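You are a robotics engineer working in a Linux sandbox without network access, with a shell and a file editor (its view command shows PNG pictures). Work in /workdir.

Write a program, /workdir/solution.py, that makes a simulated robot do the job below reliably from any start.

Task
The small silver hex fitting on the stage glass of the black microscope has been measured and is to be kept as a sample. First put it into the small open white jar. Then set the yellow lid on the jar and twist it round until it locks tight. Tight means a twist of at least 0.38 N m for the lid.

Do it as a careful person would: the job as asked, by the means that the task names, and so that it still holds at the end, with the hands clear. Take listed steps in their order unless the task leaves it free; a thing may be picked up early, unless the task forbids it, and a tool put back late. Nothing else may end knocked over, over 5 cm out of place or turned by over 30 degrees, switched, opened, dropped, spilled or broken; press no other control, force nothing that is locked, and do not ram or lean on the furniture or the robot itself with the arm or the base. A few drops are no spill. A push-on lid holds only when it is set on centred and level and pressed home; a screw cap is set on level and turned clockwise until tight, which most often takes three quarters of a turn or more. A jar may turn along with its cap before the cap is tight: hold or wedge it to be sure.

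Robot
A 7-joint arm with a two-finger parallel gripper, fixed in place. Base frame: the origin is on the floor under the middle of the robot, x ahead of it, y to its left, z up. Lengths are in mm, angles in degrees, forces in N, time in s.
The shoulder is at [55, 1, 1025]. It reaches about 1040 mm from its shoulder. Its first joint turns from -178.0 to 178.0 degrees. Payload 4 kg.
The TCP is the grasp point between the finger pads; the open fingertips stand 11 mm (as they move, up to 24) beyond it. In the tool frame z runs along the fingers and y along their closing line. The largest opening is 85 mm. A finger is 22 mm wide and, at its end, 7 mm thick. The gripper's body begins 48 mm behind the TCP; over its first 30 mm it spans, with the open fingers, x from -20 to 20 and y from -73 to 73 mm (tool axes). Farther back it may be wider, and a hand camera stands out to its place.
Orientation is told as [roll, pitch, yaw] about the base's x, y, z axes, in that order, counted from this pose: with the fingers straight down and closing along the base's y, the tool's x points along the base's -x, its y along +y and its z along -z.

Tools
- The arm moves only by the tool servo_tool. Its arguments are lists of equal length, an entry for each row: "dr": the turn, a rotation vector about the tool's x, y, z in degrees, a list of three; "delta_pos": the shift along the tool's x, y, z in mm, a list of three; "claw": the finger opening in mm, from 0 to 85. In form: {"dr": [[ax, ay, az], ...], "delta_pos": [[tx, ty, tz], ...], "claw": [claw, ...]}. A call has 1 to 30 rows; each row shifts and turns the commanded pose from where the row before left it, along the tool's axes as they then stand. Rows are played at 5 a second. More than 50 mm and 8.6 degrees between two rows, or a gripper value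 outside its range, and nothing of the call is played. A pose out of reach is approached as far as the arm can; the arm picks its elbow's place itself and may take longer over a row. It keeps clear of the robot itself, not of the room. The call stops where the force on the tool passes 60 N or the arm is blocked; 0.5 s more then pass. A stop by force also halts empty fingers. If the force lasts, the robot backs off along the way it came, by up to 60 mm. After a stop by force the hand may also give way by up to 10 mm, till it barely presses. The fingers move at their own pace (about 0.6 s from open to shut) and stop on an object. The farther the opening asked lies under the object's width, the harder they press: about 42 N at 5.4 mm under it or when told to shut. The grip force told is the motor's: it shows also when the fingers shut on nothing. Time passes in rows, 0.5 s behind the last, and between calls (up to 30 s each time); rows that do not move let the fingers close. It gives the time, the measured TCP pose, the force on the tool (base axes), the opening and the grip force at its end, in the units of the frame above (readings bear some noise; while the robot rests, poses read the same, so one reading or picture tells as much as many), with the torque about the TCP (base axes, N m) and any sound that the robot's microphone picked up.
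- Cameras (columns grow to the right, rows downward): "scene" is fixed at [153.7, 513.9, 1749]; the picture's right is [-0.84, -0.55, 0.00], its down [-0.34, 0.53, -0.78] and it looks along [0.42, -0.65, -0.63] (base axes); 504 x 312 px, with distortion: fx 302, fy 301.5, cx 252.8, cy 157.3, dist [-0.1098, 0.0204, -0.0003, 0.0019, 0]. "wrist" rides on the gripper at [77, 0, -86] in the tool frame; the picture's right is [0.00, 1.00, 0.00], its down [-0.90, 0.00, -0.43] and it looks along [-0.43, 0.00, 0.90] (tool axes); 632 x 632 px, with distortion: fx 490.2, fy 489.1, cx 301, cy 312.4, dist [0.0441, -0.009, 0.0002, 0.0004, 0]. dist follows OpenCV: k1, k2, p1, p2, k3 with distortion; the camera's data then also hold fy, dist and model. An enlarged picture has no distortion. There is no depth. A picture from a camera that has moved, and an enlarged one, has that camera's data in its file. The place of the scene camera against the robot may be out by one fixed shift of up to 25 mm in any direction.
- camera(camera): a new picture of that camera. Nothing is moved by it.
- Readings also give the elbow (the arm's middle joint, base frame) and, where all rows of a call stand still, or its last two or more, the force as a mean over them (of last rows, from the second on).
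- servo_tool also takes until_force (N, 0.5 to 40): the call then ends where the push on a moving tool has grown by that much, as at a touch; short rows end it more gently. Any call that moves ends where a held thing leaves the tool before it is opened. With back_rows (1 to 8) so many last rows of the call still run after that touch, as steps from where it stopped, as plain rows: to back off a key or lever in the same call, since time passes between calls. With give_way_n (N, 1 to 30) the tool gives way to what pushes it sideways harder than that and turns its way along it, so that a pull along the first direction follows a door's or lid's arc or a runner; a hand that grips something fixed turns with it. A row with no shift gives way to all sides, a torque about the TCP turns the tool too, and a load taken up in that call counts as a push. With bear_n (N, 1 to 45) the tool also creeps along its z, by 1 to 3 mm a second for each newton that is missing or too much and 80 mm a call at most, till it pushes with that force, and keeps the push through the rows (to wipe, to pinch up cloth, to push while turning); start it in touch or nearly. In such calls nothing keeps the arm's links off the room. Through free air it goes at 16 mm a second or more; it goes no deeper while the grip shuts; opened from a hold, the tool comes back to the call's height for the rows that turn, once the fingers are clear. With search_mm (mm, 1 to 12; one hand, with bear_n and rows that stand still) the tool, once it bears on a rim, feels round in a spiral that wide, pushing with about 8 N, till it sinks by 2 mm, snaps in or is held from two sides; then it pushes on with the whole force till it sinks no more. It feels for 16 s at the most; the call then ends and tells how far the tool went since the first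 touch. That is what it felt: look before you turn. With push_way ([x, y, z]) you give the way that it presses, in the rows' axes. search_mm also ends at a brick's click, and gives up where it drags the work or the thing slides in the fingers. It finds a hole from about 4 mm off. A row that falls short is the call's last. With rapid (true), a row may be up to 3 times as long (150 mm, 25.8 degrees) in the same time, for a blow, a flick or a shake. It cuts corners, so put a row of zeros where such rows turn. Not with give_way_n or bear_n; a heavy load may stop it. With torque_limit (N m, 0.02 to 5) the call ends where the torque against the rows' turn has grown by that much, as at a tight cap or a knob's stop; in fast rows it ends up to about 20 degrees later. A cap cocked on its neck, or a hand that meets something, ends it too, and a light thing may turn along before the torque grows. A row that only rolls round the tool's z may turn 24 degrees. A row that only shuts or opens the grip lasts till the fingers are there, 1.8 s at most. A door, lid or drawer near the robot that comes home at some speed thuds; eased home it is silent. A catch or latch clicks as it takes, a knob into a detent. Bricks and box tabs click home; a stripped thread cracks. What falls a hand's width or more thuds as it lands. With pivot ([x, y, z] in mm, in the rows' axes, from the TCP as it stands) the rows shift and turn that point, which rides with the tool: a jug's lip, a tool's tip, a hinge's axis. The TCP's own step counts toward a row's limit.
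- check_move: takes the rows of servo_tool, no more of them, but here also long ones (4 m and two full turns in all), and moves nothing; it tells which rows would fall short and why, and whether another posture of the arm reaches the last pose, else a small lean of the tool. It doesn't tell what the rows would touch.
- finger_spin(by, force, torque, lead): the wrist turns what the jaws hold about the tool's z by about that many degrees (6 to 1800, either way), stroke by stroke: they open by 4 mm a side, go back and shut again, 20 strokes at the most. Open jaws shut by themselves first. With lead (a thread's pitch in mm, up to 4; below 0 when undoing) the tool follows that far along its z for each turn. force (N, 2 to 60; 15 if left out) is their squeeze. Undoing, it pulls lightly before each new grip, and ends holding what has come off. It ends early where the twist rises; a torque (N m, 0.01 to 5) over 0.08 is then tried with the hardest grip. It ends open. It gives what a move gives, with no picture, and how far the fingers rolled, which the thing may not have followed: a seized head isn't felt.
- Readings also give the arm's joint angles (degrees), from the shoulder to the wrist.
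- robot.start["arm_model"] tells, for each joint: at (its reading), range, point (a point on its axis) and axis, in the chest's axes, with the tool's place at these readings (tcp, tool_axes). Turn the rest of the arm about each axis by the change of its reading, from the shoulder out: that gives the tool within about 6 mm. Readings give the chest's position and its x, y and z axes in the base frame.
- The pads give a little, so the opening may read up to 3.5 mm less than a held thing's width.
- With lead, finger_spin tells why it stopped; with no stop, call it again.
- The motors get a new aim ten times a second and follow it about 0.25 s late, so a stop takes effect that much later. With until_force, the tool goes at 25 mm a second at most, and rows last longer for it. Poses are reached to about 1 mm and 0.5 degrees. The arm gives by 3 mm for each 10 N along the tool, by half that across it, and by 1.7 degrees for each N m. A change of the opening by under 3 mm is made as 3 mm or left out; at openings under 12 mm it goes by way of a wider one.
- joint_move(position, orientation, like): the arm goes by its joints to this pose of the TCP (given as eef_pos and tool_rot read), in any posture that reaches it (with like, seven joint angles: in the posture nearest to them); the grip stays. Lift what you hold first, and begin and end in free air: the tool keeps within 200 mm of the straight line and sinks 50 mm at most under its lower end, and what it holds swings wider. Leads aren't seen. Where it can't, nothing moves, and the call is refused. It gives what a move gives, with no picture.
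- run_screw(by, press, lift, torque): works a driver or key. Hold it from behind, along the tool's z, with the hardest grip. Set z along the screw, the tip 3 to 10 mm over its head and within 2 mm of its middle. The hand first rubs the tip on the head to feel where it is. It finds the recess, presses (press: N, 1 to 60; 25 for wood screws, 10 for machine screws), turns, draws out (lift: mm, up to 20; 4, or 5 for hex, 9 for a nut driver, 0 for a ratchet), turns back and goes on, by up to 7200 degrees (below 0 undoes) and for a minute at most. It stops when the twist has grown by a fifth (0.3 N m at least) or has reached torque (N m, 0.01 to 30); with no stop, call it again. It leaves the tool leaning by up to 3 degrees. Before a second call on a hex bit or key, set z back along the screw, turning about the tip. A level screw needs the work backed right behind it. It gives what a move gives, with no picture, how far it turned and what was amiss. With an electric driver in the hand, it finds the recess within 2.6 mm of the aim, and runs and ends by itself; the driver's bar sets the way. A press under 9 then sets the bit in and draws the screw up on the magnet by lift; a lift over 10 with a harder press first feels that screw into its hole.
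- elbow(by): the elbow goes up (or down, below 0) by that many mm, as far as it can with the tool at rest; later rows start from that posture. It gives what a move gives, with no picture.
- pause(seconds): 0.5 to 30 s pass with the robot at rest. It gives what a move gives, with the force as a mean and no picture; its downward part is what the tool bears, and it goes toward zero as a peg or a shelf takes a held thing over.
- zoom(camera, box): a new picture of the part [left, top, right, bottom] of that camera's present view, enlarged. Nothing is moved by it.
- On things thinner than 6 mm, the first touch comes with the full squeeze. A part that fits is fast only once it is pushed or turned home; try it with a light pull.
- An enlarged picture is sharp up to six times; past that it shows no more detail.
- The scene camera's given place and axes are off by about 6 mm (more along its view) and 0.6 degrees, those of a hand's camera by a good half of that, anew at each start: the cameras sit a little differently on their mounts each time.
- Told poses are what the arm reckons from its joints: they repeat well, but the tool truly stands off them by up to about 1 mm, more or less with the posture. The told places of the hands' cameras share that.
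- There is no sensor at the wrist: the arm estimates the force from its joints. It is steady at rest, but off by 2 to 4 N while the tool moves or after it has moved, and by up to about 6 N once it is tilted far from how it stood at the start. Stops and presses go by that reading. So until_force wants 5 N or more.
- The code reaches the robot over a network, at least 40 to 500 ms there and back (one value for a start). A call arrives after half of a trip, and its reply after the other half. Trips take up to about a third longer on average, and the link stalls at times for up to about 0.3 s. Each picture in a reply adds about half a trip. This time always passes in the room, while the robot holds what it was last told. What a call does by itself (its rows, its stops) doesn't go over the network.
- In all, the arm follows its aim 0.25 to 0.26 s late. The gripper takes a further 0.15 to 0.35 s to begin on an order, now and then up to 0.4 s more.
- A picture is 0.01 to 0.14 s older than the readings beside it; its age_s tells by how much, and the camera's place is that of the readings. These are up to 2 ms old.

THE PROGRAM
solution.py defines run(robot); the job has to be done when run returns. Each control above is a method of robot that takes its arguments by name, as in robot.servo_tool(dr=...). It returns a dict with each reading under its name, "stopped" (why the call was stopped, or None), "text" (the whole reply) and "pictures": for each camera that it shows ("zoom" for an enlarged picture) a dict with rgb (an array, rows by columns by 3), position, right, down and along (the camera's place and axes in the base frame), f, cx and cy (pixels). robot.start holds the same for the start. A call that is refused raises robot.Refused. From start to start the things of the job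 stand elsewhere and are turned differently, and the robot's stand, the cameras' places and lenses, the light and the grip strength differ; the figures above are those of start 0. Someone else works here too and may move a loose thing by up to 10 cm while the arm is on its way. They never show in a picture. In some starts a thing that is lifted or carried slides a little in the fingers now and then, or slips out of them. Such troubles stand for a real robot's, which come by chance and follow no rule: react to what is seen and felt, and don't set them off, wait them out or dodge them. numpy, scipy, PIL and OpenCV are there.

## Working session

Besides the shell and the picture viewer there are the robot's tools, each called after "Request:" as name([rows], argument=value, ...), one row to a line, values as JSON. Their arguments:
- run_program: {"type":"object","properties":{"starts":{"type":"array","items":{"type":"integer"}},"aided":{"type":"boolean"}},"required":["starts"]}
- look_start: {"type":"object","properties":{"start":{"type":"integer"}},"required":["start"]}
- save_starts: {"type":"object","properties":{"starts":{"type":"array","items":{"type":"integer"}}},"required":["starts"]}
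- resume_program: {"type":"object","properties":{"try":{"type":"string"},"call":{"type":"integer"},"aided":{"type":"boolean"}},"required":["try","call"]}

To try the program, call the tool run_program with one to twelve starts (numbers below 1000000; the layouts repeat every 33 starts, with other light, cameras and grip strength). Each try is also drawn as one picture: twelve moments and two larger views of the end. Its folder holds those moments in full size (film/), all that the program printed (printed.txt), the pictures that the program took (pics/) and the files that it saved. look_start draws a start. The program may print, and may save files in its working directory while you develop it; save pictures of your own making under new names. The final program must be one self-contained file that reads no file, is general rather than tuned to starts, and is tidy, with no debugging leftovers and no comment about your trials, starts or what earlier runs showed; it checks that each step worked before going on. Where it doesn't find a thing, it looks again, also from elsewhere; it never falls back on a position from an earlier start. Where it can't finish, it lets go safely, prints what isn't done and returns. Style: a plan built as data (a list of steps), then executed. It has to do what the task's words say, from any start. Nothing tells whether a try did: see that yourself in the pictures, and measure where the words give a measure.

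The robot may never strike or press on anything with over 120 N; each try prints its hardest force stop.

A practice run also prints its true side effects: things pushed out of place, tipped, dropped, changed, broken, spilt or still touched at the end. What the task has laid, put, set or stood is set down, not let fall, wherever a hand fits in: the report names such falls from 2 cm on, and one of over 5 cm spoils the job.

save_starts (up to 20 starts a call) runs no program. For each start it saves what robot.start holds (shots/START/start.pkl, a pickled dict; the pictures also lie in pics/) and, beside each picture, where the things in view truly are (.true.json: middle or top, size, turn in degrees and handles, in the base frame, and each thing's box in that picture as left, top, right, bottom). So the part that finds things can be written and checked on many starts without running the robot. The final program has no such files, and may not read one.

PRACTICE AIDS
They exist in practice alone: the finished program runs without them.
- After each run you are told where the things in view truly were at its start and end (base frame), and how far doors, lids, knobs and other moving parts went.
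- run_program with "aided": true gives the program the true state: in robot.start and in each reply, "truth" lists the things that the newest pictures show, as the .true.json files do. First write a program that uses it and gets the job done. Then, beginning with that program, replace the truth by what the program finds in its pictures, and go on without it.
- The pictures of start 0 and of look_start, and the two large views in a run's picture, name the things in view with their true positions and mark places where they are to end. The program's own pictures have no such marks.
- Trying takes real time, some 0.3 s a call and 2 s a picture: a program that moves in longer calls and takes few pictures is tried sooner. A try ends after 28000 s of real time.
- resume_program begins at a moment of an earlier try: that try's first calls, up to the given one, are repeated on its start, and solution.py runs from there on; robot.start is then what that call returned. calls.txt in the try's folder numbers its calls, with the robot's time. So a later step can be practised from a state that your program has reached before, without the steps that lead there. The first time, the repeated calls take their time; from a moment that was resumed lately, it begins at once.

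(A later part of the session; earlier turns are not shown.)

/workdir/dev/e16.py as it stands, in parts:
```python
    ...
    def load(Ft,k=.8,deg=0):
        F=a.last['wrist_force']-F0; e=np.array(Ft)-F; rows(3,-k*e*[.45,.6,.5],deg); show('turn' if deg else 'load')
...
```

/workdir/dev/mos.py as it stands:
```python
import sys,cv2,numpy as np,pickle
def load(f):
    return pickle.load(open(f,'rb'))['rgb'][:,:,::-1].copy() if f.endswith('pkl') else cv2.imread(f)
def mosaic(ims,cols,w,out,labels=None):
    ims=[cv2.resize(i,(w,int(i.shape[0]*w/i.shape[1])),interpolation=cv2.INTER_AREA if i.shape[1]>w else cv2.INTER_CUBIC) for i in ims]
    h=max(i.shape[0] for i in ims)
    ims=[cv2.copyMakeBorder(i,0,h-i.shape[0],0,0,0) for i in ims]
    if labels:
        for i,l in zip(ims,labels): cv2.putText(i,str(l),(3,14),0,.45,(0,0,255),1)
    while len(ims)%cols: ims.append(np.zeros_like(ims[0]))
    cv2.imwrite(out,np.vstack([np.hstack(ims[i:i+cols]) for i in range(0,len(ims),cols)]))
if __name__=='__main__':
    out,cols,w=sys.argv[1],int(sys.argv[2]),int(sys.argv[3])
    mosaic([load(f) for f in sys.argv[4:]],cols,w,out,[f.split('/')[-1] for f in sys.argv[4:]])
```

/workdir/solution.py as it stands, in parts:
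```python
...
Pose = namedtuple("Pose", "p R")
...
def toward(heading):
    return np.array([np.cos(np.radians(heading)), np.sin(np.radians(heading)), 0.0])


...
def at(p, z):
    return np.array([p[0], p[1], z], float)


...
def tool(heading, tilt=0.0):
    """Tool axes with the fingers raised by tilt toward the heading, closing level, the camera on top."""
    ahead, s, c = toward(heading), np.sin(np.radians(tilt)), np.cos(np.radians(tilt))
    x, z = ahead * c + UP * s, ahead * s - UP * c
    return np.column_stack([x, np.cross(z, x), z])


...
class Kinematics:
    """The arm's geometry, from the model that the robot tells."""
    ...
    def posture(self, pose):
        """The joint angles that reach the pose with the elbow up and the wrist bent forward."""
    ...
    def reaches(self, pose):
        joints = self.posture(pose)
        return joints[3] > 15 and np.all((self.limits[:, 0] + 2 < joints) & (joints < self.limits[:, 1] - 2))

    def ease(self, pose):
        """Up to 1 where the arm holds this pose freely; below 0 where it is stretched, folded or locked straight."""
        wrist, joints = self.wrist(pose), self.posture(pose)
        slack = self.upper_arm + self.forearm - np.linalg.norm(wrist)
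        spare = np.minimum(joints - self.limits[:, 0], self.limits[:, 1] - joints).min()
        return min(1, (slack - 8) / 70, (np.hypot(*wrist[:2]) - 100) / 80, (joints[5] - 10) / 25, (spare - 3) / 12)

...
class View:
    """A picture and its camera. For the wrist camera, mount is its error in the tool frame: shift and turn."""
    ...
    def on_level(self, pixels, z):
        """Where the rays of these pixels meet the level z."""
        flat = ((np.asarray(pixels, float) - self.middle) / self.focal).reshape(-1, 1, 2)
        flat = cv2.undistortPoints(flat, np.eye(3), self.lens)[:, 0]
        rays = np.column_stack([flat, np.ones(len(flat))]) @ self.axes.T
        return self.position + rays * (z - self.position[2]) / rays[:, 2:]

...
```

```bash
cd /workdir && cat dev/harness.py dev/mk.sh dev/sum.py dev/l.sh dev/g.sh; ls runs | tail -5; sh dev/mk.sh dev/harness.py; python -c "import solution"
```

```text
import pickle, sys, time, traceback
_run = run
ATTEMPTS = 4
def run(robot):
    sys.stdout = open('log.txt', 'w', buffering=1)
    np.set_printoptions(precision=1, suppress=True, linewidth=220)
    pics, T, G = [], {}, globals()
    short = {'hex fitting': 'fit', 'yellow-lidded specimen jar': 'jar', 'lid': 'lid'}
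    def who(n=3):
        return '<'.join(f.name for f in traceback.extract_stack()[::-1] if f.name not in ('who', 'call', 'look', 'play', '<genexpr>', 'wrapped', 'run', '<module>', '_run_code', '_run_module_as_main'))[:70]
    def note(r):
        for t in r.get('truth') or []: T[t['name']] = t
    def truth(r):
        out = []
        d = {short[t['name']]: t for t in r.get('truth') or [] if t['name'] in short}
        for n, t in d.items(): out.append(f"{n}{[int(v) for v in t['centre']]}y{t.get('yaw'):.0f}t{t.get('tilt')}")
        if 'jar' in d and 'lid' in d and d['lid']['centre'][2] > 950: out.append(f"REL {wrap(d['lid']['yaw'] - d['jar']['yaw']):.0f}")
        return ' '.join(out)
    note(robot.start); print('start', truth(robot.start))
    class Spy:
        start, Refused, n = robot.start, robot.Refused, 0
        def __getattr__(s, name):
            def call(**kw):
                Spy.n += 1
                try: r = getattr(robot, name)(**kw)
                except robot.Refused as e:
                    print(Spy.n, name, 'REFUSED', str(e)[:150], who()); raise
                if name == 'check_move':
                    if 'would fall short' in r: print(Spy.n, 'check_move SHORT', r['text'][:200].replace('\n', ' '), who())
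                elif name == 'zoom': pass
                elif name == 'camera':
                    note(r); print(Spy.n, f'PIC {len(pics)}', who(), '|', truth(r))
                    pics.append(dict(tag=who(), pic=r['pictures'][kw['camera']], pose=tuple(job[0].arm.pose), truth=r.get('truth'), gap=job[0].arm.gap, mount=job[0].mount if job else None, finds=[]))
                else:
                    R = Rotation.from_euler('xyz', r['tool_rot'], degrees=True).as_matrix() @ TOOL_AT_ZERO
                    extra = [l for l in r['text'].split('\n') if l.split(':')[0] not in ('t', 'eef_pos', 'tool_rot', 'wrist_force', 'mean force', 'ft_torque', 'finger_gap', 'finger_force', 'joint angles', 'elbow', 'chest position', 'chest axes', "joints allow a turn about the tool's z of")]
                    print(Spy.n, f"t{r['t']:.0f}", name[:5], '<'.join(who().split('<')[:3]), np.array(r['eef_pos']), f"h{heading_of(R):.1f} t{np.degrees(np.arccos(np.clip(-R[2,2],-1,1))):.1f} r{np.degrees(R[2,1]):.1f}", 'F', np.array(r['wrist_force']), 'Tz', r['ft_torque'][2], 'g', r['finger_gap'], r['finger_force'], 'q', np.round(r['joint angles']).astype(int), ' '.join(extra)[:130])
                return r
            return call
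    def spy(name):
        f = G[name]
        def wrapped(view, *a):
            t = time.process_time(); r = f(view, *a); v = view[0] if isinstance(view, list) else view
            s = r if not isinstance(r, (Pose, Site)) else (r.origin, round(r.yaw, 1)) if isinstance(r, Site) else (r.p, 'axis', np.degrees(r.R[:2, 2]))
            print('   ', name, s, [round(float(x), 2) for x in getattr(v, 'debug', ())], f'{time.process_time() - t:.1f}s')
            if pics: pics[-1]['finds'].append((name, tuple(r) if isinstance(r, Pose) else (r.origin, r.yaw) if isinstance(r, Site) else r, [tuple(x) if isinstance(x, Pose) else x for x in a]))
            return r
        G[name] = wrapped
    for name in [n for n in G if n.startswith('find_') and n not in ('find_loose_lid', 'find_capped_jar')] + ['mount_error', 'jar_shows', 'jar_is_filled']: spy(name)
    job = []; init = Job.__init__
    def keep(self, r): init(self, r); job.append(self)
    Job.__init__ = keep
    def probe(self, *v):
        if 'truth' in robot.start and 'PROBES' in G:
            Spy.n += 1; print('# probe', np.array(v), truth(robot.camera(camera='wrist')))
        else: print('# probe', np.array(v))
    Job.probe = probe
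    def plain(v):
        if isinstance(v, Pose): return ('Pose', v.p, v.R)
        if isinstance(v, Hold): return ('Hold',) + tuple(map(plain, v))
        if isinstance(v, Site): return ('Site', v.origin, v.yaw)
        if isinstance(v, tuple): return ('tuple',) + tuple(map(plain, v))
        return v
    def fancy(v):
        if isinstance(v, tuple): return Pose(*v[1:]) if v[0] == 'Pose' else Site(*v[1:]) if v[0] == 'Site' else Hold(*map(fancy, v[1:])) if v[0] == 'Hold' else tuple(map(fancy, v[1:]))
        return v
    states = {}
    def marked(step):
        def action(j):
            print('STEP', step.name, 'call', Spy.n)
            states[Spy.n] = dict(step=step.name, job={k: plain(v) for k, v in j.__dict__.items() if k not in ('robot', 'arm', 'kinematics')}, claw=j.arm.claw,
                start={**{k: Spy.start[k] for k in ('arm_model', 'chest position')}, **{k: v for k, v in j.arm.reading.items() if k not in ('pictures', 'truth')}})
            pickle.dump(states, open('states.pkl', 'wb'))
            step.action(j)
        return step._replace(action=action)
    PLAN[:] = map(marked, PLAN)
    if 'STATE' in G:
        import base64
        st = pickle.loads(base64.b64decode(STATE)); Spy.start = st['start']; Spy.n = st['n']
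        def keep(self, r):
            init(self, r); job.append(self); self.arm.claw = st['claw']
            for k, v in st['job'].items(): setattr(self, k, fancy(v))
        Job.__init__ = keep
    try: _run(Spy())
    except Exception: traceback.print_exc(file=sys.stdout)
    finally: pickle.dump((pics, T), open('pics.pkl', 'wb'))
cd /workdir; cat src/*.py "$@" > solution.py; python -m pyflakes solution.py 2>/dev/null; python -c "import ast;ast.parse(open('solution.py').read())"
# sum.py NNN : one block per try of that run number
import sys,glob,re
for d in sorted(glob.glob(f'/workdir/runs/{sys.argv[1]}_start*'),key=lambda d:int(d.split('start')[1])):
    L=open(d+'/log.txt').read().split('\n'); step=None; rel={}
    out=[]
    for l in L:
        if l.startswith('STEP'): step=l[5:].split(' call')[0]
        m=re.search(r'REL (-?\d+)',l)
        if m: rel.setdefault(step,[]).append(int(m[1]))
        if re.match(r'^[a-z][a-z ]*: |Not done|Traceback|\w*Error|The lid bore',l): out.append(l.replace('the arm did not get there','').replace('; the commanded pose is now the measured one','').replace('The lid bore a twist of','T')[:130])
    a=rel.get('wedge the jar',[None])[-1]; b=(rel.get('put the jar back') or rel.get('twist the lid tight') or [None])[-1]
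    fill=[re.search(r'(True|False) \[([\d.]+)',l).group(2) for l in L if 'jar_is_filled' in l and '[' in l]
    grip=max([float(m[1]) for l in L for m in [re.search(r' g 4\d\.\d (\d+\.\d)',l)] if m] or [0])
    steps=''.join(l.split()[1][0] if 'back' not in l else 'B' for l in L if l.startswith('STEP'))
    print(d.split('/')[-1],steps,f'grip {grip:.0f} fill',','.join(fill),'REL',a,b,'+%d'%((a-b+180)%360-180) if None not in (a,b) else '', 'DONE' if 'lid is tight' in L[-2] else 'FAIL','|',' | '.join(out))
# l.sh run [pattern]: compact log
f=$(ls -d /workdir/runs/*$1 | tail -1)/log.txt
grep -v " rest<" $f | sed -E 's/ q \[[^]]*\]//; s/stops so far: [0-9]+, the hardest at [0-9]+ N//; s/stopped in row [0-9]+: the force on the tool changed.*/TOUCH/; s/array//g; s/np.float64//; s/ +/ /g; s/\[ /[/g; s/(servo|joint) //; s/ \| / /' | grep -E "${2:-.}" | cut -c1-${3:-175}
grep -E "^#|Error|error:|^[a-z ]*: " $(ls -d /workdir/runs/*start$1 | tail -1)/log.txt | sed -E 's/fit\[[^]]*\]\S+ //; s/ +/ /g; s/\[ /[/g; s/lid\[[^]]*\]\S+//' | awk '/^# probe \[\]/{sub(/# probe \[\]/,""); printf " |%s", $0; next} {printf "\n%s", $0} END{print ""}' | cut -c1-${2:-200}
060_start4
061_start4
062_start4
063_start4
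064_start4
```

Request:
run_program(starts=[0,1,2,3,4,5], aided=true)

```text
start 0: the program ran to its end; ended at 221 s after 127 calls; force stops 0; side effects: specimen jar yellow was pushed out of place; picture: runs/065_start0/film.png
truly, at the start (base frame, mm): hex fitting middle [668.0, -235.0, 1155.0], turned 179.0 degrees; yellow-lidded specimen jar middle [479.0, 144.0, 943.0], turned 160.0 degrees; measuring microscope lamp dial middle [541.0, -90.0, 978.0], turned to 180.0 degrees (shut 0.0, open 180.0); lid middle [550.0, 220.0, 921.0], turned -90.0 degrees; measuring microscope stage middle [690.0, -201.0, 1114.0], slid to 0.0 (shut -20.0, open 20.0); measuring microscope cross slide middle [689.0, -200.0, 1062.0], slid to 0.0 (shut -20.0, open 20.0)
truly, at the end (base frame, mm): yellow-lidded specimen jar middle [524.0, -155.0, 943.0], turned 20.0 degrees; measuring microscope front feed screw middle [524.0, -263.0, 1062.0], turned to 0.0 degrees (shut -3600.0, open 3600.0); lid middle [524.0, -155.0, 968.0], turned -135.0 degrees; measuring microscope lamp dial middle [541.0, -90.0, 978.0], turned to 180.0 degrees (shut 0.0, open 180.0); measuring microscope stage middle [690.0, -201.0, 1114.0], slid to 0.0 (shut -20.0, open 20.0); measuring microscope head middle [735.0, -200.0, 1423.0], slid to 10.0 (shut 0.0, open 40.0); measuring microscope cross slide middle [689.0, -200.0, 1062.0], slid to 0.0 (shut -20.0, open 20.0)
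truly, parts that move: measuring microscope lamp dial turns from 0 (shut) to 180 (open) degrees: 180 at the start, 180 to 180 on the way, 180 at the end; measuring microscope stage slides from -20 (shut) to 20 (open) mm: 0 at the start, 0 to 0 on the way, 0 at the end; measuring microscope cross slide slides from -20 (shut) to 20 (open) mm: 0 at the start, 0 to 0 on the way, 0 at the end; measuring microscope head slides from 0 (shut) to 40 (open) mm: 10 at the start, 10 to 10 on the way, 10 at the end; measuring microscope front feed screw turns from -3600 (shut) to 3600 (open) degrees: 0 at the start, 0 to 0 on the way, 0 at the end; third counter unit shallow drawer slides from 0 (shut) to 394 (open) mm: 0 at the start, 0 to 0 on the way, 0 at the end; measuring microscope side feed screw turns from -3600 (shut) to 3600 (open) degrees: 0 at the start, 0 to 0 on the way, 0 at the end; fourth counter unit shallow drawer slides from 0 (shut) to 394 (open) mm: 0 at the start, 0 to 0 on the way, 0 at the end

start 1: the program ran to its end; ended at 42 s after 28 calls; force stops 0; side effects: none; picture: runs/065_start1/film.png
truly, at the start (base frame, mm): hex fitting middle [609.0, 312.0, 1155.0], turned 68.0 degrees; yellow-lidded specimen jar middle [350.0, 303.0, 943.0], turned -173.0 degrees; measuring microscope front feed screw middle [556.0, 114.0, 1062.0], turned to 0.0 degrees (shut -3600.0, open 3600.0); measuring microscope power button middle [795.0, -39.0, 955.0], slid to -0.0 (shut 0.0, open 3.0); measuring microscope side feed screw middle [819.0, 89.0, 1124.0], turned to 0.0 degrees (shut -3600.0, open 3600.0); measuring microscope lamp dial middle [446.0, 248.0, 978.0], turned to 180.0 degrees (shut 0.0, open 180.0); measuring microscope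 stage middle [630.0, 275.0, 1114.0], slid to 0.0 (shut -20.0, open 20.0); measuring microscope cross slide middle [629.0, 275.0, 1062.0], slid to 0.0 (shut -20.0, open 20.0)
truly, at the end (base frame, mm): hex fitting middle [609.0, 312.0, 1155.0], turned 68.0 degrees; yellow-lidded specimen jar middle [350.0, 303.0, 943.0], turned -173.0 degrees; measuring microscope front feed screw middle [556.0, 114.0, 1062.0], turned to 0.0 degrees (shut -3600.0, open 3600.0)
truly, parts that move: measuring microscope front feed screw turns from -3600 (shut) to 3600 (open) degrees: 0 at the start, 0 to 0 on the way, 0 at the end; measuring microscope power button slides from 0 (shut) to 3 (open) mm: -0 at the start, -0 to -0 on the way, -0 at the end; measuring microscope side feed screw turns from -3600 (shut) to 3600 (open) degrees: 0 at the start, 0 to 0 on the way, 0 at the end; measuring microscope lamp dial turns from 0 (shut) to 180 (open) degrees: 180 at the start, 180 to 180 on the way, 180 at the end; measuring microscope stage slides from -20 (shut) to 20 (open) mm: 0 at the start, 0 to 0 on the way, 0 at the end; measuring microscope cross slide slides from -20 (shut) to 20 (open) mm: 0 at the start, 0 to 0 on the way, 0 at the end

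start 2: the program ran to its end; ended at 46 s after 28 calls; force stops 0; side effects: none; picture: runs/065_start2/film.png
truly, at the start (base frame, mm): hex fitting middle [328.0, -718.0, 1155.0], turned -107.0 degrees; yellow-lidded specimen jar middle [424.0, -482.0, 943.0], turned 18.0 degrees
truly, at the end (base frame, mm): hex fitting middle [328.0, -718.0, 1155.0], turned -107.0 degrees; yellow-lidded specimen jar middle [424.0, -482.0, 943.0], turned 18.0 degrees

start 3: the program ran to its end; ended at 105 s after 59 calls; force stops 0; side effects: none; picture: runs/065_start3/film.png
truly, at the start (base frame, mm): hex fitting middle [629.0, -194.0, 1155.0], turned 86.0 degrees; yellow-lidded specimen jar middle [475.0, 177.0, 943.0], turned 128.0 degrees; lid middle [367.0, 270.0, 921.0], turned -90.0 degrees; outside micrometer middle [467.0, 465.0, 935.0], turned -90.0 degrees; micrometer case middle [467.0, 470.0, 926.0], turned -90.0 degrees; instrument case middle [667.0, 390.0, 927.0], turned -93.0 degrees; measuring microscope lamp dial middle [441.0, -40.0, 978.0], turned to 180.0 degrees (shut 0.0, open 180.0); instrument case middle [717.0, 190.0, 944.0], turned -90.0 degrees; third counter unit shallow drawer middle [530.0, 205.0, 766.0], slid to 0.0 (shut 0.0, open 394.0)
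truly, at the end (base frame, mm): hex fitting middle [629.0, -194.0, 1155.0], turned 86.0 degrees; yellow-lidded specimen jar middle [566.0, 185.0, 943.0], turned 127.0 degrees; instrument case middle [717.0, 190.0, 944.0], turned -90.0 degrees; lid middle [367.0, 270.0, 921.0], turned -90.0 degrees; measuring microscope lamp dial middle [441.0, -40.0, 978.0], turned to 180.0 degrees (shut 0.0, open 180.0); instrument case middle [667.0, 390.0, 927.0], turned -93.0 degrees; third counter unit shallow drawer middle [530.0, 205.0, 766.0], slid to 0.0 (shut 0.0, open 394.0); measuring microscope cross slide middle [589.0, -150.0, 1062.0], slid to 0.0 (shut -20.0, open 20.0); measuring microscope stage middle [590.0, -151.0, 1114.0], slid to 0.0 (shut -20.0, open 20.0); micrometer case middle [467.0, 470.0, 926.0], turned -90.0 degrees; outside micrometer middle [467.0, 465.0, 935.0], turned -90.0 degrees; measuring microscope front feed screw middle [424.0, -213.0, 1062.0], turned to 0.0 degrees (shut -3600.0, open 3600.0)
truly, parts that move: measuring microscope lamp dial turns from 0 (shut) to 180 (open) degrees: 180 at the start, 180 to 180 on the way, 180 at the end; third counter unit shallow drawer slides from 0 (shut) to 394 (open) mm: 0 at the start, 0 to 0 on the way, 0 at the end; measuring microscope head slides from 0 (shut) to 40 (open) mm: 10 at the start, 10 to 10 on the way, 10 at the end; measuring microscope stage slides from -20 (shut) to 20 (open) mm: 0 at the start, 0 to 0 on the way, 0 at the end; measuring microscope front feed screw turns from -3600 (shut) to 3600 (open) degrees: 0 at the start, 0 to 0 on the way, 0 at the end; measuring microscope cross slide slides from -20 (shut) to 20 (open) mm: 0 at the start, 0 to 0 on the way, 0 at the end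; measuring microscope side feed screw turns from -3600 (shut) to 3600 (open) degrees: 0 at the start, 0 to 0 on the way, 0 at the end; measuring microscope focus screw turns from 0 (shut) to 1440 (open) degrees: 360 at the start, 360 to 360 on the way, 360 at the end

start 4: the program ran to its end; ended at 433 s after 230 calls; force stops 0; side effects: specimen jar yellow tipped; specimen jar yellow was pushed out of place; picture: runs/065_start4/film.png
truly, at the start (base frame, mm): hex fitting middle [743.0, -209.0, 1155.0], turned -68.0 degrees; yellow-lidded specimen jar middle [738.0, 131.0, 943.0], turned -35.0 degrees; measuring microscope lamp dial middle [591.0, -140.0, 978.0], turned to 180.0 degrees (shut 0.0, open 180.0); lid middle [550.0, 256.0, 921.0], turned -90.0 degrees
truly, at the end (base frame, mm): yellow-lidded specimen jar middle [592.0, 200.0, 941.0], turned -127.0 degrees; outside micrometer middle [650.0, 451.0, 935.0], turned -90.0 degrees; micrometer case middle [650.0, 456.0, 926.0], turned -90.0 degrees; digital indicator data button middle [791.0, 575.0, 1069.0], slid to -0.0 (shut 0.0, open 3.0); digital indicator power button middle [791.0, 605.0, 1069.0], slid to -0.0 (shut 0.0, open 3.0); digital indicator head middle [847.0, 589.0, 1079.0], slid to 60.0 (shut 0.0, open 60.0); second counter unit shallow drawer middle [678.0, 630.0, 764.0], slid to 0.0 (shut 0.0, open 394.0); instrument case middle [850.0, 376.0, 927.0], turned -93.0 degrees
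truly, parts that move: measuring microscope lamp dial turns from 0 (shut) to 180 (open) degrees: 180 at the start, 180 to 180 on the way, 180 at the end; measuring microscope stage slides from -20 (shut) to 20 (open) mm: 0 at the start, 0 to 0 on the way, 0 at the end; measuring microscope head slides from 0 (shut) to 40 (open) mm: 10 at the start, 10 to 10 on the way, 10 at the end; measuring microscope cross slide slides from -20 (shut) to 20 (open) mm: 0 at the start, 0 to 0 on the way, 0 at the end; measuring microscope front feed screw turns from -3600 (shut) to 3600 (open) degrees: 0 at the start, 0 to 0 on the way, 0 at the end; third counter unit shallow drawer slides from 0 (shut) to 394 (open) mm: 0 at the start, 0 to 0 on the way, 0 at the end; digital indicator data button slides from 0 (shut) to 3 (open) mm: -0 at the start, -0 to -0 on the way, -0 at the end; digital indicator power button slides from 0 (shut) to 3 (open) mm: -0 at the start, -0 to -0 on the way, -0 at the end

start 5: the program ran to its end; ended at 318 s after 170 calls; force stops 0; side effects: none; picture: runs/065_start5/film.png
truly, at the start (base frame, mm): hex fitting middle [706.0, -202.0, 1155.0], turned 80.0 degrees; yellow-lidded specimen jar middle [769.0, 34.0, 943.0], turned 45.0 degrees; measuring microscope lamp dial middle [591.0, -140.0, 978.0], turned to 180.0 degrees (shut 0.0, open 180.0); lid middle [550.0, 256.0, 921.0], turned -90.0 degrees; measuring microscope front feed screw middle [574.0, -313.0, 1062.0], turned to 0.0 degrees (shut -3600.0, open 3600.0); measuring microscope stage middle [740.0, -251.0, 1114.0], slid to 0.0 (shut -20.0, open 20.0)
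truly, at the end (base frame, mm): hex fitting middle [648.0, 12.0, 926.0], turned -17.0 degrees; yellow-lidded specimen jar middle [545.0, 58.0, 943.0], turned 66.0 degrees; measuring microscope stage middle [740.0, -251.0, 1114.0], slid to 0.0 (shut -20.0, open 20.0); measuring microscope front feed screw middle [574.0, -313.0, 1062.0], turned to 0.0 degrees (shut -3600.0, open 3600.0); measuring microscope lamp dial middle [591.0, -140.0, 978.0], turned to 180.0 degrees (shut 0.0, open 180.0); measuring microscope cross slide middle [739.0, -250.0, 1062.0], slid to 0.0 (shut -20.0, open 20.0); measuring microscope head middle [785.0, -250.0, 1423.0], slid to 10.0 (shut 0.0, open 40.0); measuring microscope side feed screw middle [743.0, -516.0, 1124.0], turned to 0.0 degrees (shut -3600.0, open 3600.0)
truly, parts that move: measuring microscope lamp dial turns from 0 (shut) to 180 (open) degrees: 180 at the start, 180 to 180 on the way, 180 at the end; measuring microscope front feed screw turns from -3600 (shut) to 3600 (open) degrees: 0 at the start, 0 to 0 on the way, 0 at the end; measuring microscope stage slides from -20 (shut) to 20 (open) mm: 0 at the start, 0 to 0 on the way, 0 at the end; measuring microscope head slides from 0 (shut) to 40 (open) mm: 10 at the start, 10 to 10 on the way, 10 at the end; measuring microscope cross slide slides from -20 (shut) to 20 (open) mm: 0 at the start, 0 to 0 on the way, 0 at the end; third counter unit shallow drawer slides from 0 (shut) to 394 (open) mm: 0 at the start, 0 to 0 on the way, 0 at the end; measuring microscope side feed screw turns from -3600 (shut) to 3600 (open) degrees: 0 at the start, 0 to 0 on the way, 0 at the end
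```

```bash
cd /workdir && python dev/sum.py 065; for s in 0 1 2; do echo == $s; sh dev/l.sh 065_start$s "STEP|^[a-z][a-z ]*: |Trace|Error|File|find_|filled" 200 | tail -32; done
```

```text
065_start0 ffpsrwtttt grip 42 fill 0.39,0.74 REL -155 None  FAIL | twist the lid tight: there is no room for the hand | twist the lid tight: there is no room for the hand | twist the lid tight: there is no room for the hand | twist the lid tight: there is no room for the hand | Not done: twist the lid tight; put the jar back.
065_start1 ffff grip 0 fill  REL None None  FAIL | find the microscope: it found no way there; nothing moved | find the microscope: it found no way there; nothing moved | find the microscope: it found no way there; nothing moved | find the microscope: it found no way there; nothing moved | Not done: find the microscope; find the jar and the lid; make room round the jar; put the fitting into the jar; set the lid on the
065_start2 ffff grip 0 fill  REL None None  FAIL | find the microscope: it found no way there; nothing moved | find the microscope: it found no way there; nothing moved | find the microscope: it found no way there; nothing moved | find the microscope: it found no way there; nothing moved | Not done: find the microscope; find the jar and the lid; make room round the jar; put the fitting into the jar; set the lid on the
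065_start3 ffpppp grip 0 fill 0.32,0.31,0.29,0.3 REL None None  FAIL | put the fitting into the jar: the fitting is not to be seen | put the fitting into the jar: the fitting is not to be seen | put the fitting into the jar: the fitting is not to be seen | put the fitting into the jar: the fitting is not to be seen | Not done: put the fitting into the jar; set the lid on the jar; run the lid down its thread; wedge the jar; twist the lid tight; p
065_start4 ffmpppp grip 20 fill 0.23 REL None None  FAIL | make room round the jar:  (stopped in row 9: the held thing left the tool) | put the fitting into the jar:  (out of reach) | put the fitting into the jar: the jar is not to be seen | put the fitting into the jar: the jar is not to be seen | put the fitting into the jar: the jar is not to be seen | Not done: put the fitting into the jar; set the lid on the jar; run the lid down its thread; wedge the jar; twist the lid tight; p
065_start5 ffmpmppp grip 24 fill 0.11,0.22,0.22 REL None None  FAIL | put the fitting into the jar: there is no clear way for the arm | put the fitting into the jar: the fitting does not go into the jar's mouth | put the fitting into the jar: the fingers did not shut on the fitting | put the fitting into the jar: the fingers did not shut on the fitting | Not done: put the fitting into the jar; set the lid on the jar; run the lid down its thread; wedge the jar; twist the lid tight; p
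== 0
 jar_is_filled False [0.39, 739.0] 0.0s
27 t58 grip<find_fitting<take_fitting [436.7 130.1 1030.5] h19.1 t0.2 r-0.2 F [0. -0.5 0.9] Tz -0.17 g 85.1 0.1 
31 PIC 8 views<find_fitting<take_fitting<bottle_fitting<action fit[668, -235, 1155]y179t0 jar[479, 144, 943]y160t0
 find_glass (([689. , -203.2, 0. ]), (-0.6)) [0.56, 0.6, 0.26, 0.48] 0.5s
 find_standing_fitting (([667.9, -235.9, 1140. ]), 'axis', ([0., 0.])) [0.23] 1.1s
 find_standing_fitting (([668.7, -236. , 1140. ]), 'axis', ([0., 0.])) [0.23] 0.1s
 find_standing_fitting (([668.6, -237. , 1140. ]), 'axis', ([0., 0.])) [0.31] 0.1s
 find_held_fitting (([669.7, -237.6, 1151.9]), 'axis', ([-3.8, 3.3])) [0.28] 0.4s
 find_held_fitting (([414. , 200.9, 992.5]), 'axis', ([-4. , 3.1])) [0.29] 0.3s
 find_jar [478.7 143. 972. ] [0.86, 0.79] 0.0s
 find_held_fitting (([476.6, 145.4, 986.2]), 'axis', ([3.5, -3.3])) [0.33] 0.4s
 find_jar [460.3 130.6 972. ] [1.24, 0.8] 0.0s
 find_jar [461. 130.1 972. ] [1.16, 0.8] 0.0s
 jar_is_filled True [0.74, 746.0] 0.0s
STEP set the lid on the jar call 63
 find_lid [551.2 219. 921.5] [0.8, 0.68] 0.0s
 find_held_lid (([418.2, 115.8, 1014. ]), 'axis', ([-0.4, 0.3])) [0.46] 0.2s
 find_jar [460.6 130.3 972. ] [1.38, 0.8] 0.0s
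 find_held_lid (([461.3, 129.7, 991.4]), 'axis', ([0.1, 0.1])) [0.44] 0.4s
STEP run the lid down its thread call 79
STEP wedge the jar call 95
 find_lid [466.1 130.8 968.5] [0.8, 0.7] 0.0s
 find_lid [466.4 130.4 968.5] [0.8, 0.69] 0.0s
 find_lid [524.6 -155. 968.5] [0.79, 0.64] 0.0s
STEP twist the lid tight call 112
twist the lid tight: there is no room for the hand
STEP twist the lid tight call 115
twist the lid tight: there is no room for the hand
STEP twist the lid tight call 119
twist the lid tight: there is no room for the hand
STEP twist the lid tight call 123
twist the lid tight: there is no room for the hand
== 1
STEP find the microscope call 0
1 t1 move<find_microscope<action [482.9 -122.8 1200.5] h180.0 t0.1 r-0.1 F [-1.4 -0.2 1.4] Tz 0.22 g 85.2 0.0 
2 t10 swing<find_microscope<action [417.3 -95.5 1300.1] h-15.2 t64.9 r-0.3 F [1.5 -2. 2.6] Tz 0.48 g 85.2 0.0 
4 PIC 0 find_microscope<action fit[609, 312, 1155]y68t0 jar[350, 303, 943]y-173t0
 find_glass None [-0.1, 0.19] 0.4s
5 joint_move REFUSED it found no way there; nothing moved swing<find_microscope<action
find the microscope: it found no way there; nothing moved
STEP find the microscope call 7
8 t17 move<find_microscope<action [373.3 -83.7 1331. ] h-15.3 t64.9 r-0.3 F [2.4 -2.2 2. ] Tz 0.73 g 85.2 0.0 
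9 t18 swing<find_microscope<action [417.7 -96. 1300. ] h-15.3 t64.9 r-0.3 F [0.4 -1.5 0.4] Tz 0.79 g 85.2 0.0 
11 PIC 1 find_microscope<action fit[609, 312, 1155]y68t0 jar[350, 303, 943]y-173t0
 find_glass None [-0.07, 0.19] 0.5s
12 joint_move REFUSED it found no way there; nothing moved swing<find_microscope<action
find the microscope: it found no way there; nothing moved
STEP find the microscope call 14
15 t26 move<find_microscope<action [374.1 -84.3 1330.9] h-15.3 t64.9 r-0.3 F [2.6 -1.9 0. ] Tz 0.54 g 85.2 0.0 
16 t27 swing<find_microscope<action [417.6 -95.1 1300.1] h-15.3 t64.9 r-0.3 F [1.4 -0.6 0.5] Tz 0.55 g 85.2 0.1 
18 PIC 2 find_microscope<action fit[609, 312, 1155]y68t0 jar[350, 303, 943]y-173t0
 find_glass None [-0.1, 0.19] 0.5s
19 joint_move REFUSED it found no way there; nothing moved swing<find_microscope<action
find the microscope: it found no way there; nothing moved
STEP find the microscope call 21
22 t34 move<find_microscope<action [373.8 -83.9 1331. ] h-15.3 t64.9 r-0.3 F [0.7 -1. 1.7] Tz 0.48 g 85.2 0.0 
23 t36 swing<find_microscope<action [417.3 -95.5 1299.8] h-15.3 t64.9 r-0.3 F [0.8 -0.5 2.5] Tz 0.61 g 85.2 0.1 
25 PIC 3 find_microscope<action fit[609, 312, 1155]y68t0 jar[350, 303, 943]y-173t0
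 find_glass None [-0.11, 0.1] 0.5s
26 joint_move REFUSED it found no way there; nothing moved swing<find_microscope<action
find the microscope: it found no way there; nothing moved
== 2
STEP find the microscope call 0
1 t1 move<find_microscope<action [370.1 41.1 1200. ] h-179.9 t0.2 r0.2 F [3.2 -0.2 -1.5] Tz -0.2 g 85.2 0.0 
2 t10 swing<find_microscope<action [417.2 -95.7 1299.4] h-15.2 t65.0 r0.0 F [1. 3.3 -2.2] Tz -0.54 g 85.2 0.1 
4 PIC 0 find_microscope<action fit[328, -718, 1155]y-107t0 jar[424, -482, 943]y18t0
 find_glass None [-0.01, 0.22] 0.5s
5 joint_move REFUSED it found no way there; nothing moved swing<find_microscope<action
find the microscope: it found no way there; nothing moved
STEP find the microscope call 7
8 t18 move<find_microscope<action [374.3 -84. 1330.9] h-15.2 t65.0 r0.0 F [3. 0.9 -1.7] Tz -0.26 g 85.2 0.0 
9 t20 swing<find_microscope<action [417.4 -95.2 1300. ] h-15.2 t65.0 r0.0 F [0.6 1.3 0.7] Tz -0.25 g 85.2 0.1 
11 PIC 1 find_microscope<action fit[328, -718, 1155]y-107t0 jar[424, -482, 943]y18t0
 find_glass None [0.0, 0.19] 0.5s
12 joint_move REFUSED it found no way there; nothing moved swing<find_microscope<action
find the microscope: it found no way there; nothing moved
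STEP find the microscope call 14
15 t28 move<find_microscope<action [373.7 -84. 1330.9] h-15.2 t65.0 r0.0 F [1.6 1.4 -2.2] Tz -0.26 g 85.2 0.0 
16 t29 swing<find_microscope<action [417.3 -95.8 1299.5] h-15.2 t65.0 r0.0 F [1.7 3.7 0.3] Tz -0.51 g 85.2 0.1 
18 PIC 2 find_microscope<action fit[328, -718, 1155]y-107t0 jar[424, -482, 943]y18t0
 find_glass None [0.0, 0.21] 0.4s
19 joint_move REFUSED it found no way there; nothing moved swing<find_microscope<action
find the microscope: it found no way there; nothing moved
STEP find the microscope call 21
22 t38 move<find_microscope<action [373.2 -83.9 1330.4] h-15.2 t65.0 r0.0 F [1.7 1. -1.6] Tz -0.13 g 85.2 0.1 
23 t39 swing<find_microscope<action [416.9 -95.7 1299.7] h-15.2 t65.0 r0.0 F [0. 2.7 0.6] Tz -0.42 g 85.2 0.1 
25 PIC 3 find_microscope<action fit[328, -718, 1155]y-107t0 jar[424, -482, 943]y18t0
 find_glass None [-0.01, 0.21] 0.5s
26 joint_move REFUSED it found no way there; nothing moved swing<find_microscope<action
find the microscope: it found no way there; nothing moved
```

```bash
cd /workdir && head -8 runs/065_start2/log.txt | cut -c1-260; grep -c . runs/065_start2/calls.txt; sed -n 1,8p runs/065_start2/calls.txt | cut -c1-300; python - <<'E'
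import pickle,numpy as np
import solution as S
st=pickle.load(open('shots/0/start.pkl','rb'))
print(st['arm_model'])
K=S.Kinematics(st)
for az in (-15,-55,25,65,-95):
    p=S.Pose(S.at(K.shoulder+S.toward(az)*370,1300),S.tool(az,65))
    print(az,K.posture(p).round(),K.reaches(p),K.ease(p))
E
```

```text
start fit[328, -718, 1155]y-107t0 jar[424, -482, 943]y18t0
STEP find the microscope call 0
1 t1 servo move<find_microscope<action [ 370.1   41.1 1200. ] h-179.9 t0.2 r0.2 F [ 3.2 -0.2 -1.5] Tz -0.2 g 85.2 0.0 q [-106  -22  -75   76  -23  108 -155] 
2 t10 joint swing<find_microscope<action [ 417.2  -95.7 1299.4] h-15.2 t65.0 r0.0 F [ 1.   3.3 -2.2] Tz -0.54 g 85.2 0.1 q [-15 -32   0 113   0  34   0] 
3 t12 servo rest<find_microscope<action [ 417.2  -95.7 1300.4] h-15.2 t65.0 r0.0 F [ 1.   3.1 -3.1] Tz -0.6 g 85.2 0.1 q [-15 -32   0 113   0  34   0] 
4 PIC 0 find_microscope<action | fit[328, -718, 1155]y-107t0 jar[424, -482, 943]y18t0
    find_glass None [-0.01, 0.22] 0.5s
5 joint_move REFUSED it found no way there; nothing moved swing<find_microscope<action
24
1 1.3 s servo_tool
2 10.4 s joint_move
3 11.6 s servo_tool
4 11.8 s camera
5 14.6 s servo_tool
6 17.5 s servo_tool
7 18.4 s servo_tool
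8 20.0 s joint_move
{'at': [-102.27, -24.99, -73.51, 89.99, -24.16, 96.8, -152.68], 'range': [[-175.0, 175.0], [-126.0, 126.0], [-175.0, 175.0], [2.0, 145.0], [-175.0, 175.0], [-117.0, 117.0], [-175.0, 175.0]], 'point': [[60.0, 0.0, -128.4], [54.7, 1.1, 0.0], [67.4, 89.4, 190.7], [89.2, 181.2, 378.8], [276.1, 91.4, 401.2], [369.6, 43.4, 413.9], [370.1, 43.6, 246.5]], 'axis': [[0.0, 0.0, 1.0], [0.9772, -0.2125, 0.0], [-0.0898, -0.4129, -0.9064], [0.462, 0.7889, -0.4051], [-0.8823, 0.4551, -0.12], [0.4582, 0.8888, 0.0014], [-0.0021, -0.0005, 1.0]], 'slides': [False, False, False, False, False, False, False], 'tcp': [370.4, 43.7, 104.4], 'tool_axes': [[-1.0, -0.0009, -0.0021], [-0.0009, 1.0, 0.0005], [0.0021, 0.0005, -1.0]]}
-15 [-15. -32.   0. 113.   0.  34.  -0.] True -0.13129898288866518
-55 [-55. -32.   0. 113.  -0.  34.   0.] True -0.1312989828886657
25 [ 25. -32.   0. 113.   0.  34.  -0.] True -0.13129898288866554
65 [ 65. -32.   0. 113.  -0.  34.   0.] True -0.13129898288866554
-95 [-95. -32.   0. 113.  -0.  34.   0.] True -0.13129898288866554
```

View /workdir/runs/065_start2/film.png

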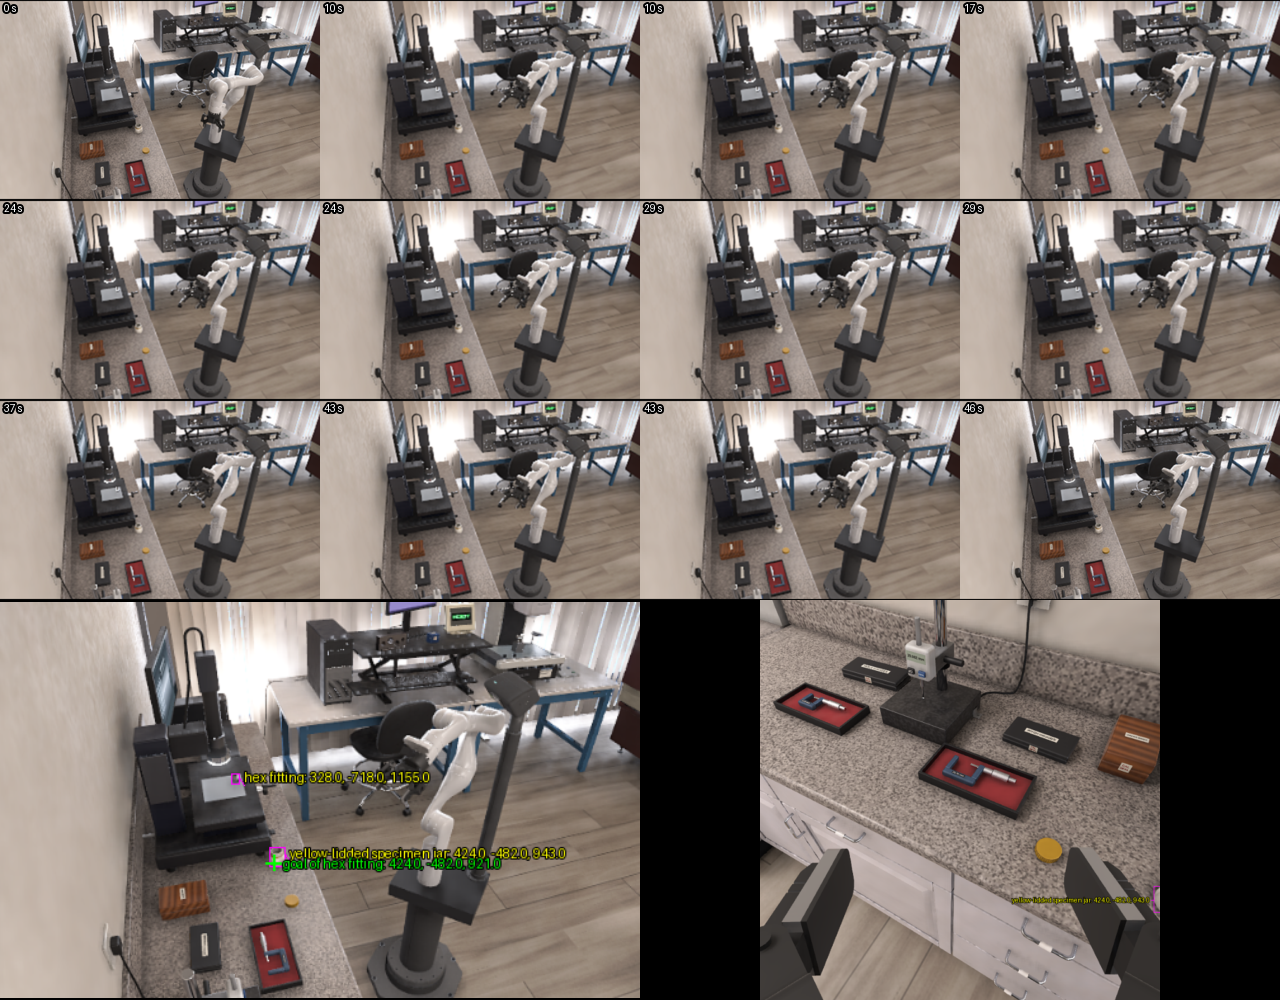

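```bash
cd /workdir && python - <<'E'
from PIL import Image
import json,glob
ims=[Image.open(f) for f in ['start0/pics/000_scene.png']+sorted(glob.glob('shots/1/pics/*scene.png'))+sorted(glob.glob('shots/4/pics/*scene.png'))+sorted(glob.glob('shots/7/pics/*scene.png'))]
W=Image.new('RGB',(1512,936))
for i,im in enumerate(ims[:4]): W.paste(im.resize((756,468),Image.LANCZOS),((i%2)*756,(i//2)*468))
W.save('pics/m.png')
print(open('start0/pics/000_scene.json').read()[:600])
E
ls shots | tr '\n' ' '; ls runs/065_start2/film
```

```text
{"position": [153.7, 513.9, 1749.0], "right": [-0.8377, -0.5462, 0.0], "down": [-0.3431, 0.5262, -0.7781], "along": [0.4249, -0.6518, -0.6282], "f": 302.0, "cx": 252.8, "cy": 157.3, "fy": 301.5, "dist": [-0.1098, 0.0204, -0.0003, 0.0019, 0], "model": "radial", "age_s": 0.045}
0 1 10 11 12 13 14 15 16 17 18 19 2 20 21 22 23 24 25 26 27 28 29 3 30 31 32 4 5 6 7 8 9 00_0s.png
01_10s.png
02_10s.png
03_17s.png
04_24s.png
05_24s.png
06_29s.png
07_29s.png
08_37s.png
09_43s.png
10_43s.png
11_46s.png
```

View /workdir/pics/m.png

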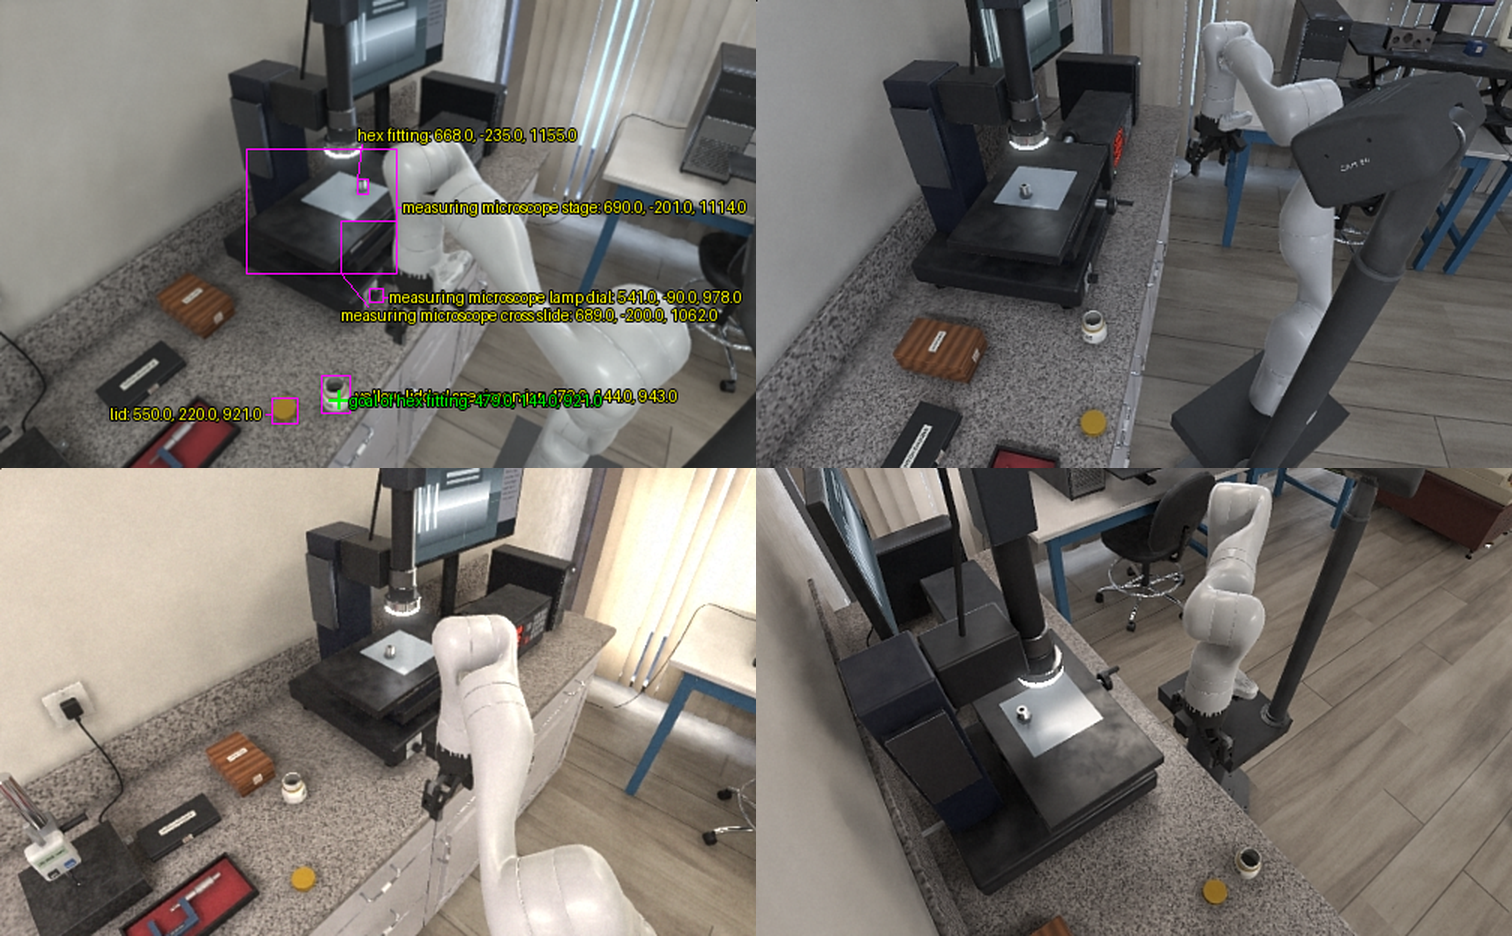

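```bash
cd /workdir && cat dev/lib.py | head -40; python - <<'E'
import pickle,numpy as np
import solution as S
def v(n): return S.View(pickle.load(open(f'shots/{n}/start.pkl','rb'))['pictures']['scene'])
a,b=v(7),v(1)
print(a.position,b.position)
for z in (860,880,900): print(z,a.on_level([(346,165)],z))
for z in (1400,1500,1600): print(z,a.on_level([(398,38)],z), b.on_level([(419,180)],z))
for z in (900,1000,1100): print(z,b.on_level([(337,307)],z))
E
```

```text
import glob,pickle,json,time,sys
exec(''.join(open(f).read() for f in sorted(glob.glob('/workdir/src/*.py'))))
np.set_printoptions(precision=2,suppress=True,linewidth=200)
sys.path.insert(0,'/workdir/dev')
from mos import mosaic
def TT(s):
    T={}
    for c in('scene','wrist'):
        for t in json.load(open(f'/workdir/shots/{s}/pics/000_{c}.true.json'))['things']: T.setdefault(t['name'],t)
    return T
def V(p,mount=np.zeros(6)):
    return View(p['pic']) if p['tag']=='scene' else View(p['pic'],Pose(*p['pose']),p['gap'],mount)
SH=np.array([60,0,1025.])
JAR='yellow-lidded specimen jar'; STAGE='measuring microscope stage'; FIT='hex fitting'
[ 756.3  573.2 1842.7] [-157.3  563.1 1722.1]
860 [[ 16.4354569  223.67655469 860.        ]]
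880 [[ 31.49324754 230.79008772 880.        ]]
900 [[ 46.55103818 237.90362075 900.        ]]
1400 [[ -52.26905184  194.101732   1400.        ]] [[ -52.64381174  165.92989459 1400.        ]]
1500 [[ 130.37586613  279.73495269 1500.        ]] [[ -85.13564293  289.23635389 1500.        ]]
1600 [[ 313.0207841   365.36817338 1600.        ]] [[-117.62747412  412.54281319 1600.        ]]
900 [[-40.63066199 198.18676043 900.        ]]
1000 [[ -54.82228563  242.57469858 1000.        ]]
1100 [[ -69.01390928  286.96263674 1100.        ]]
```

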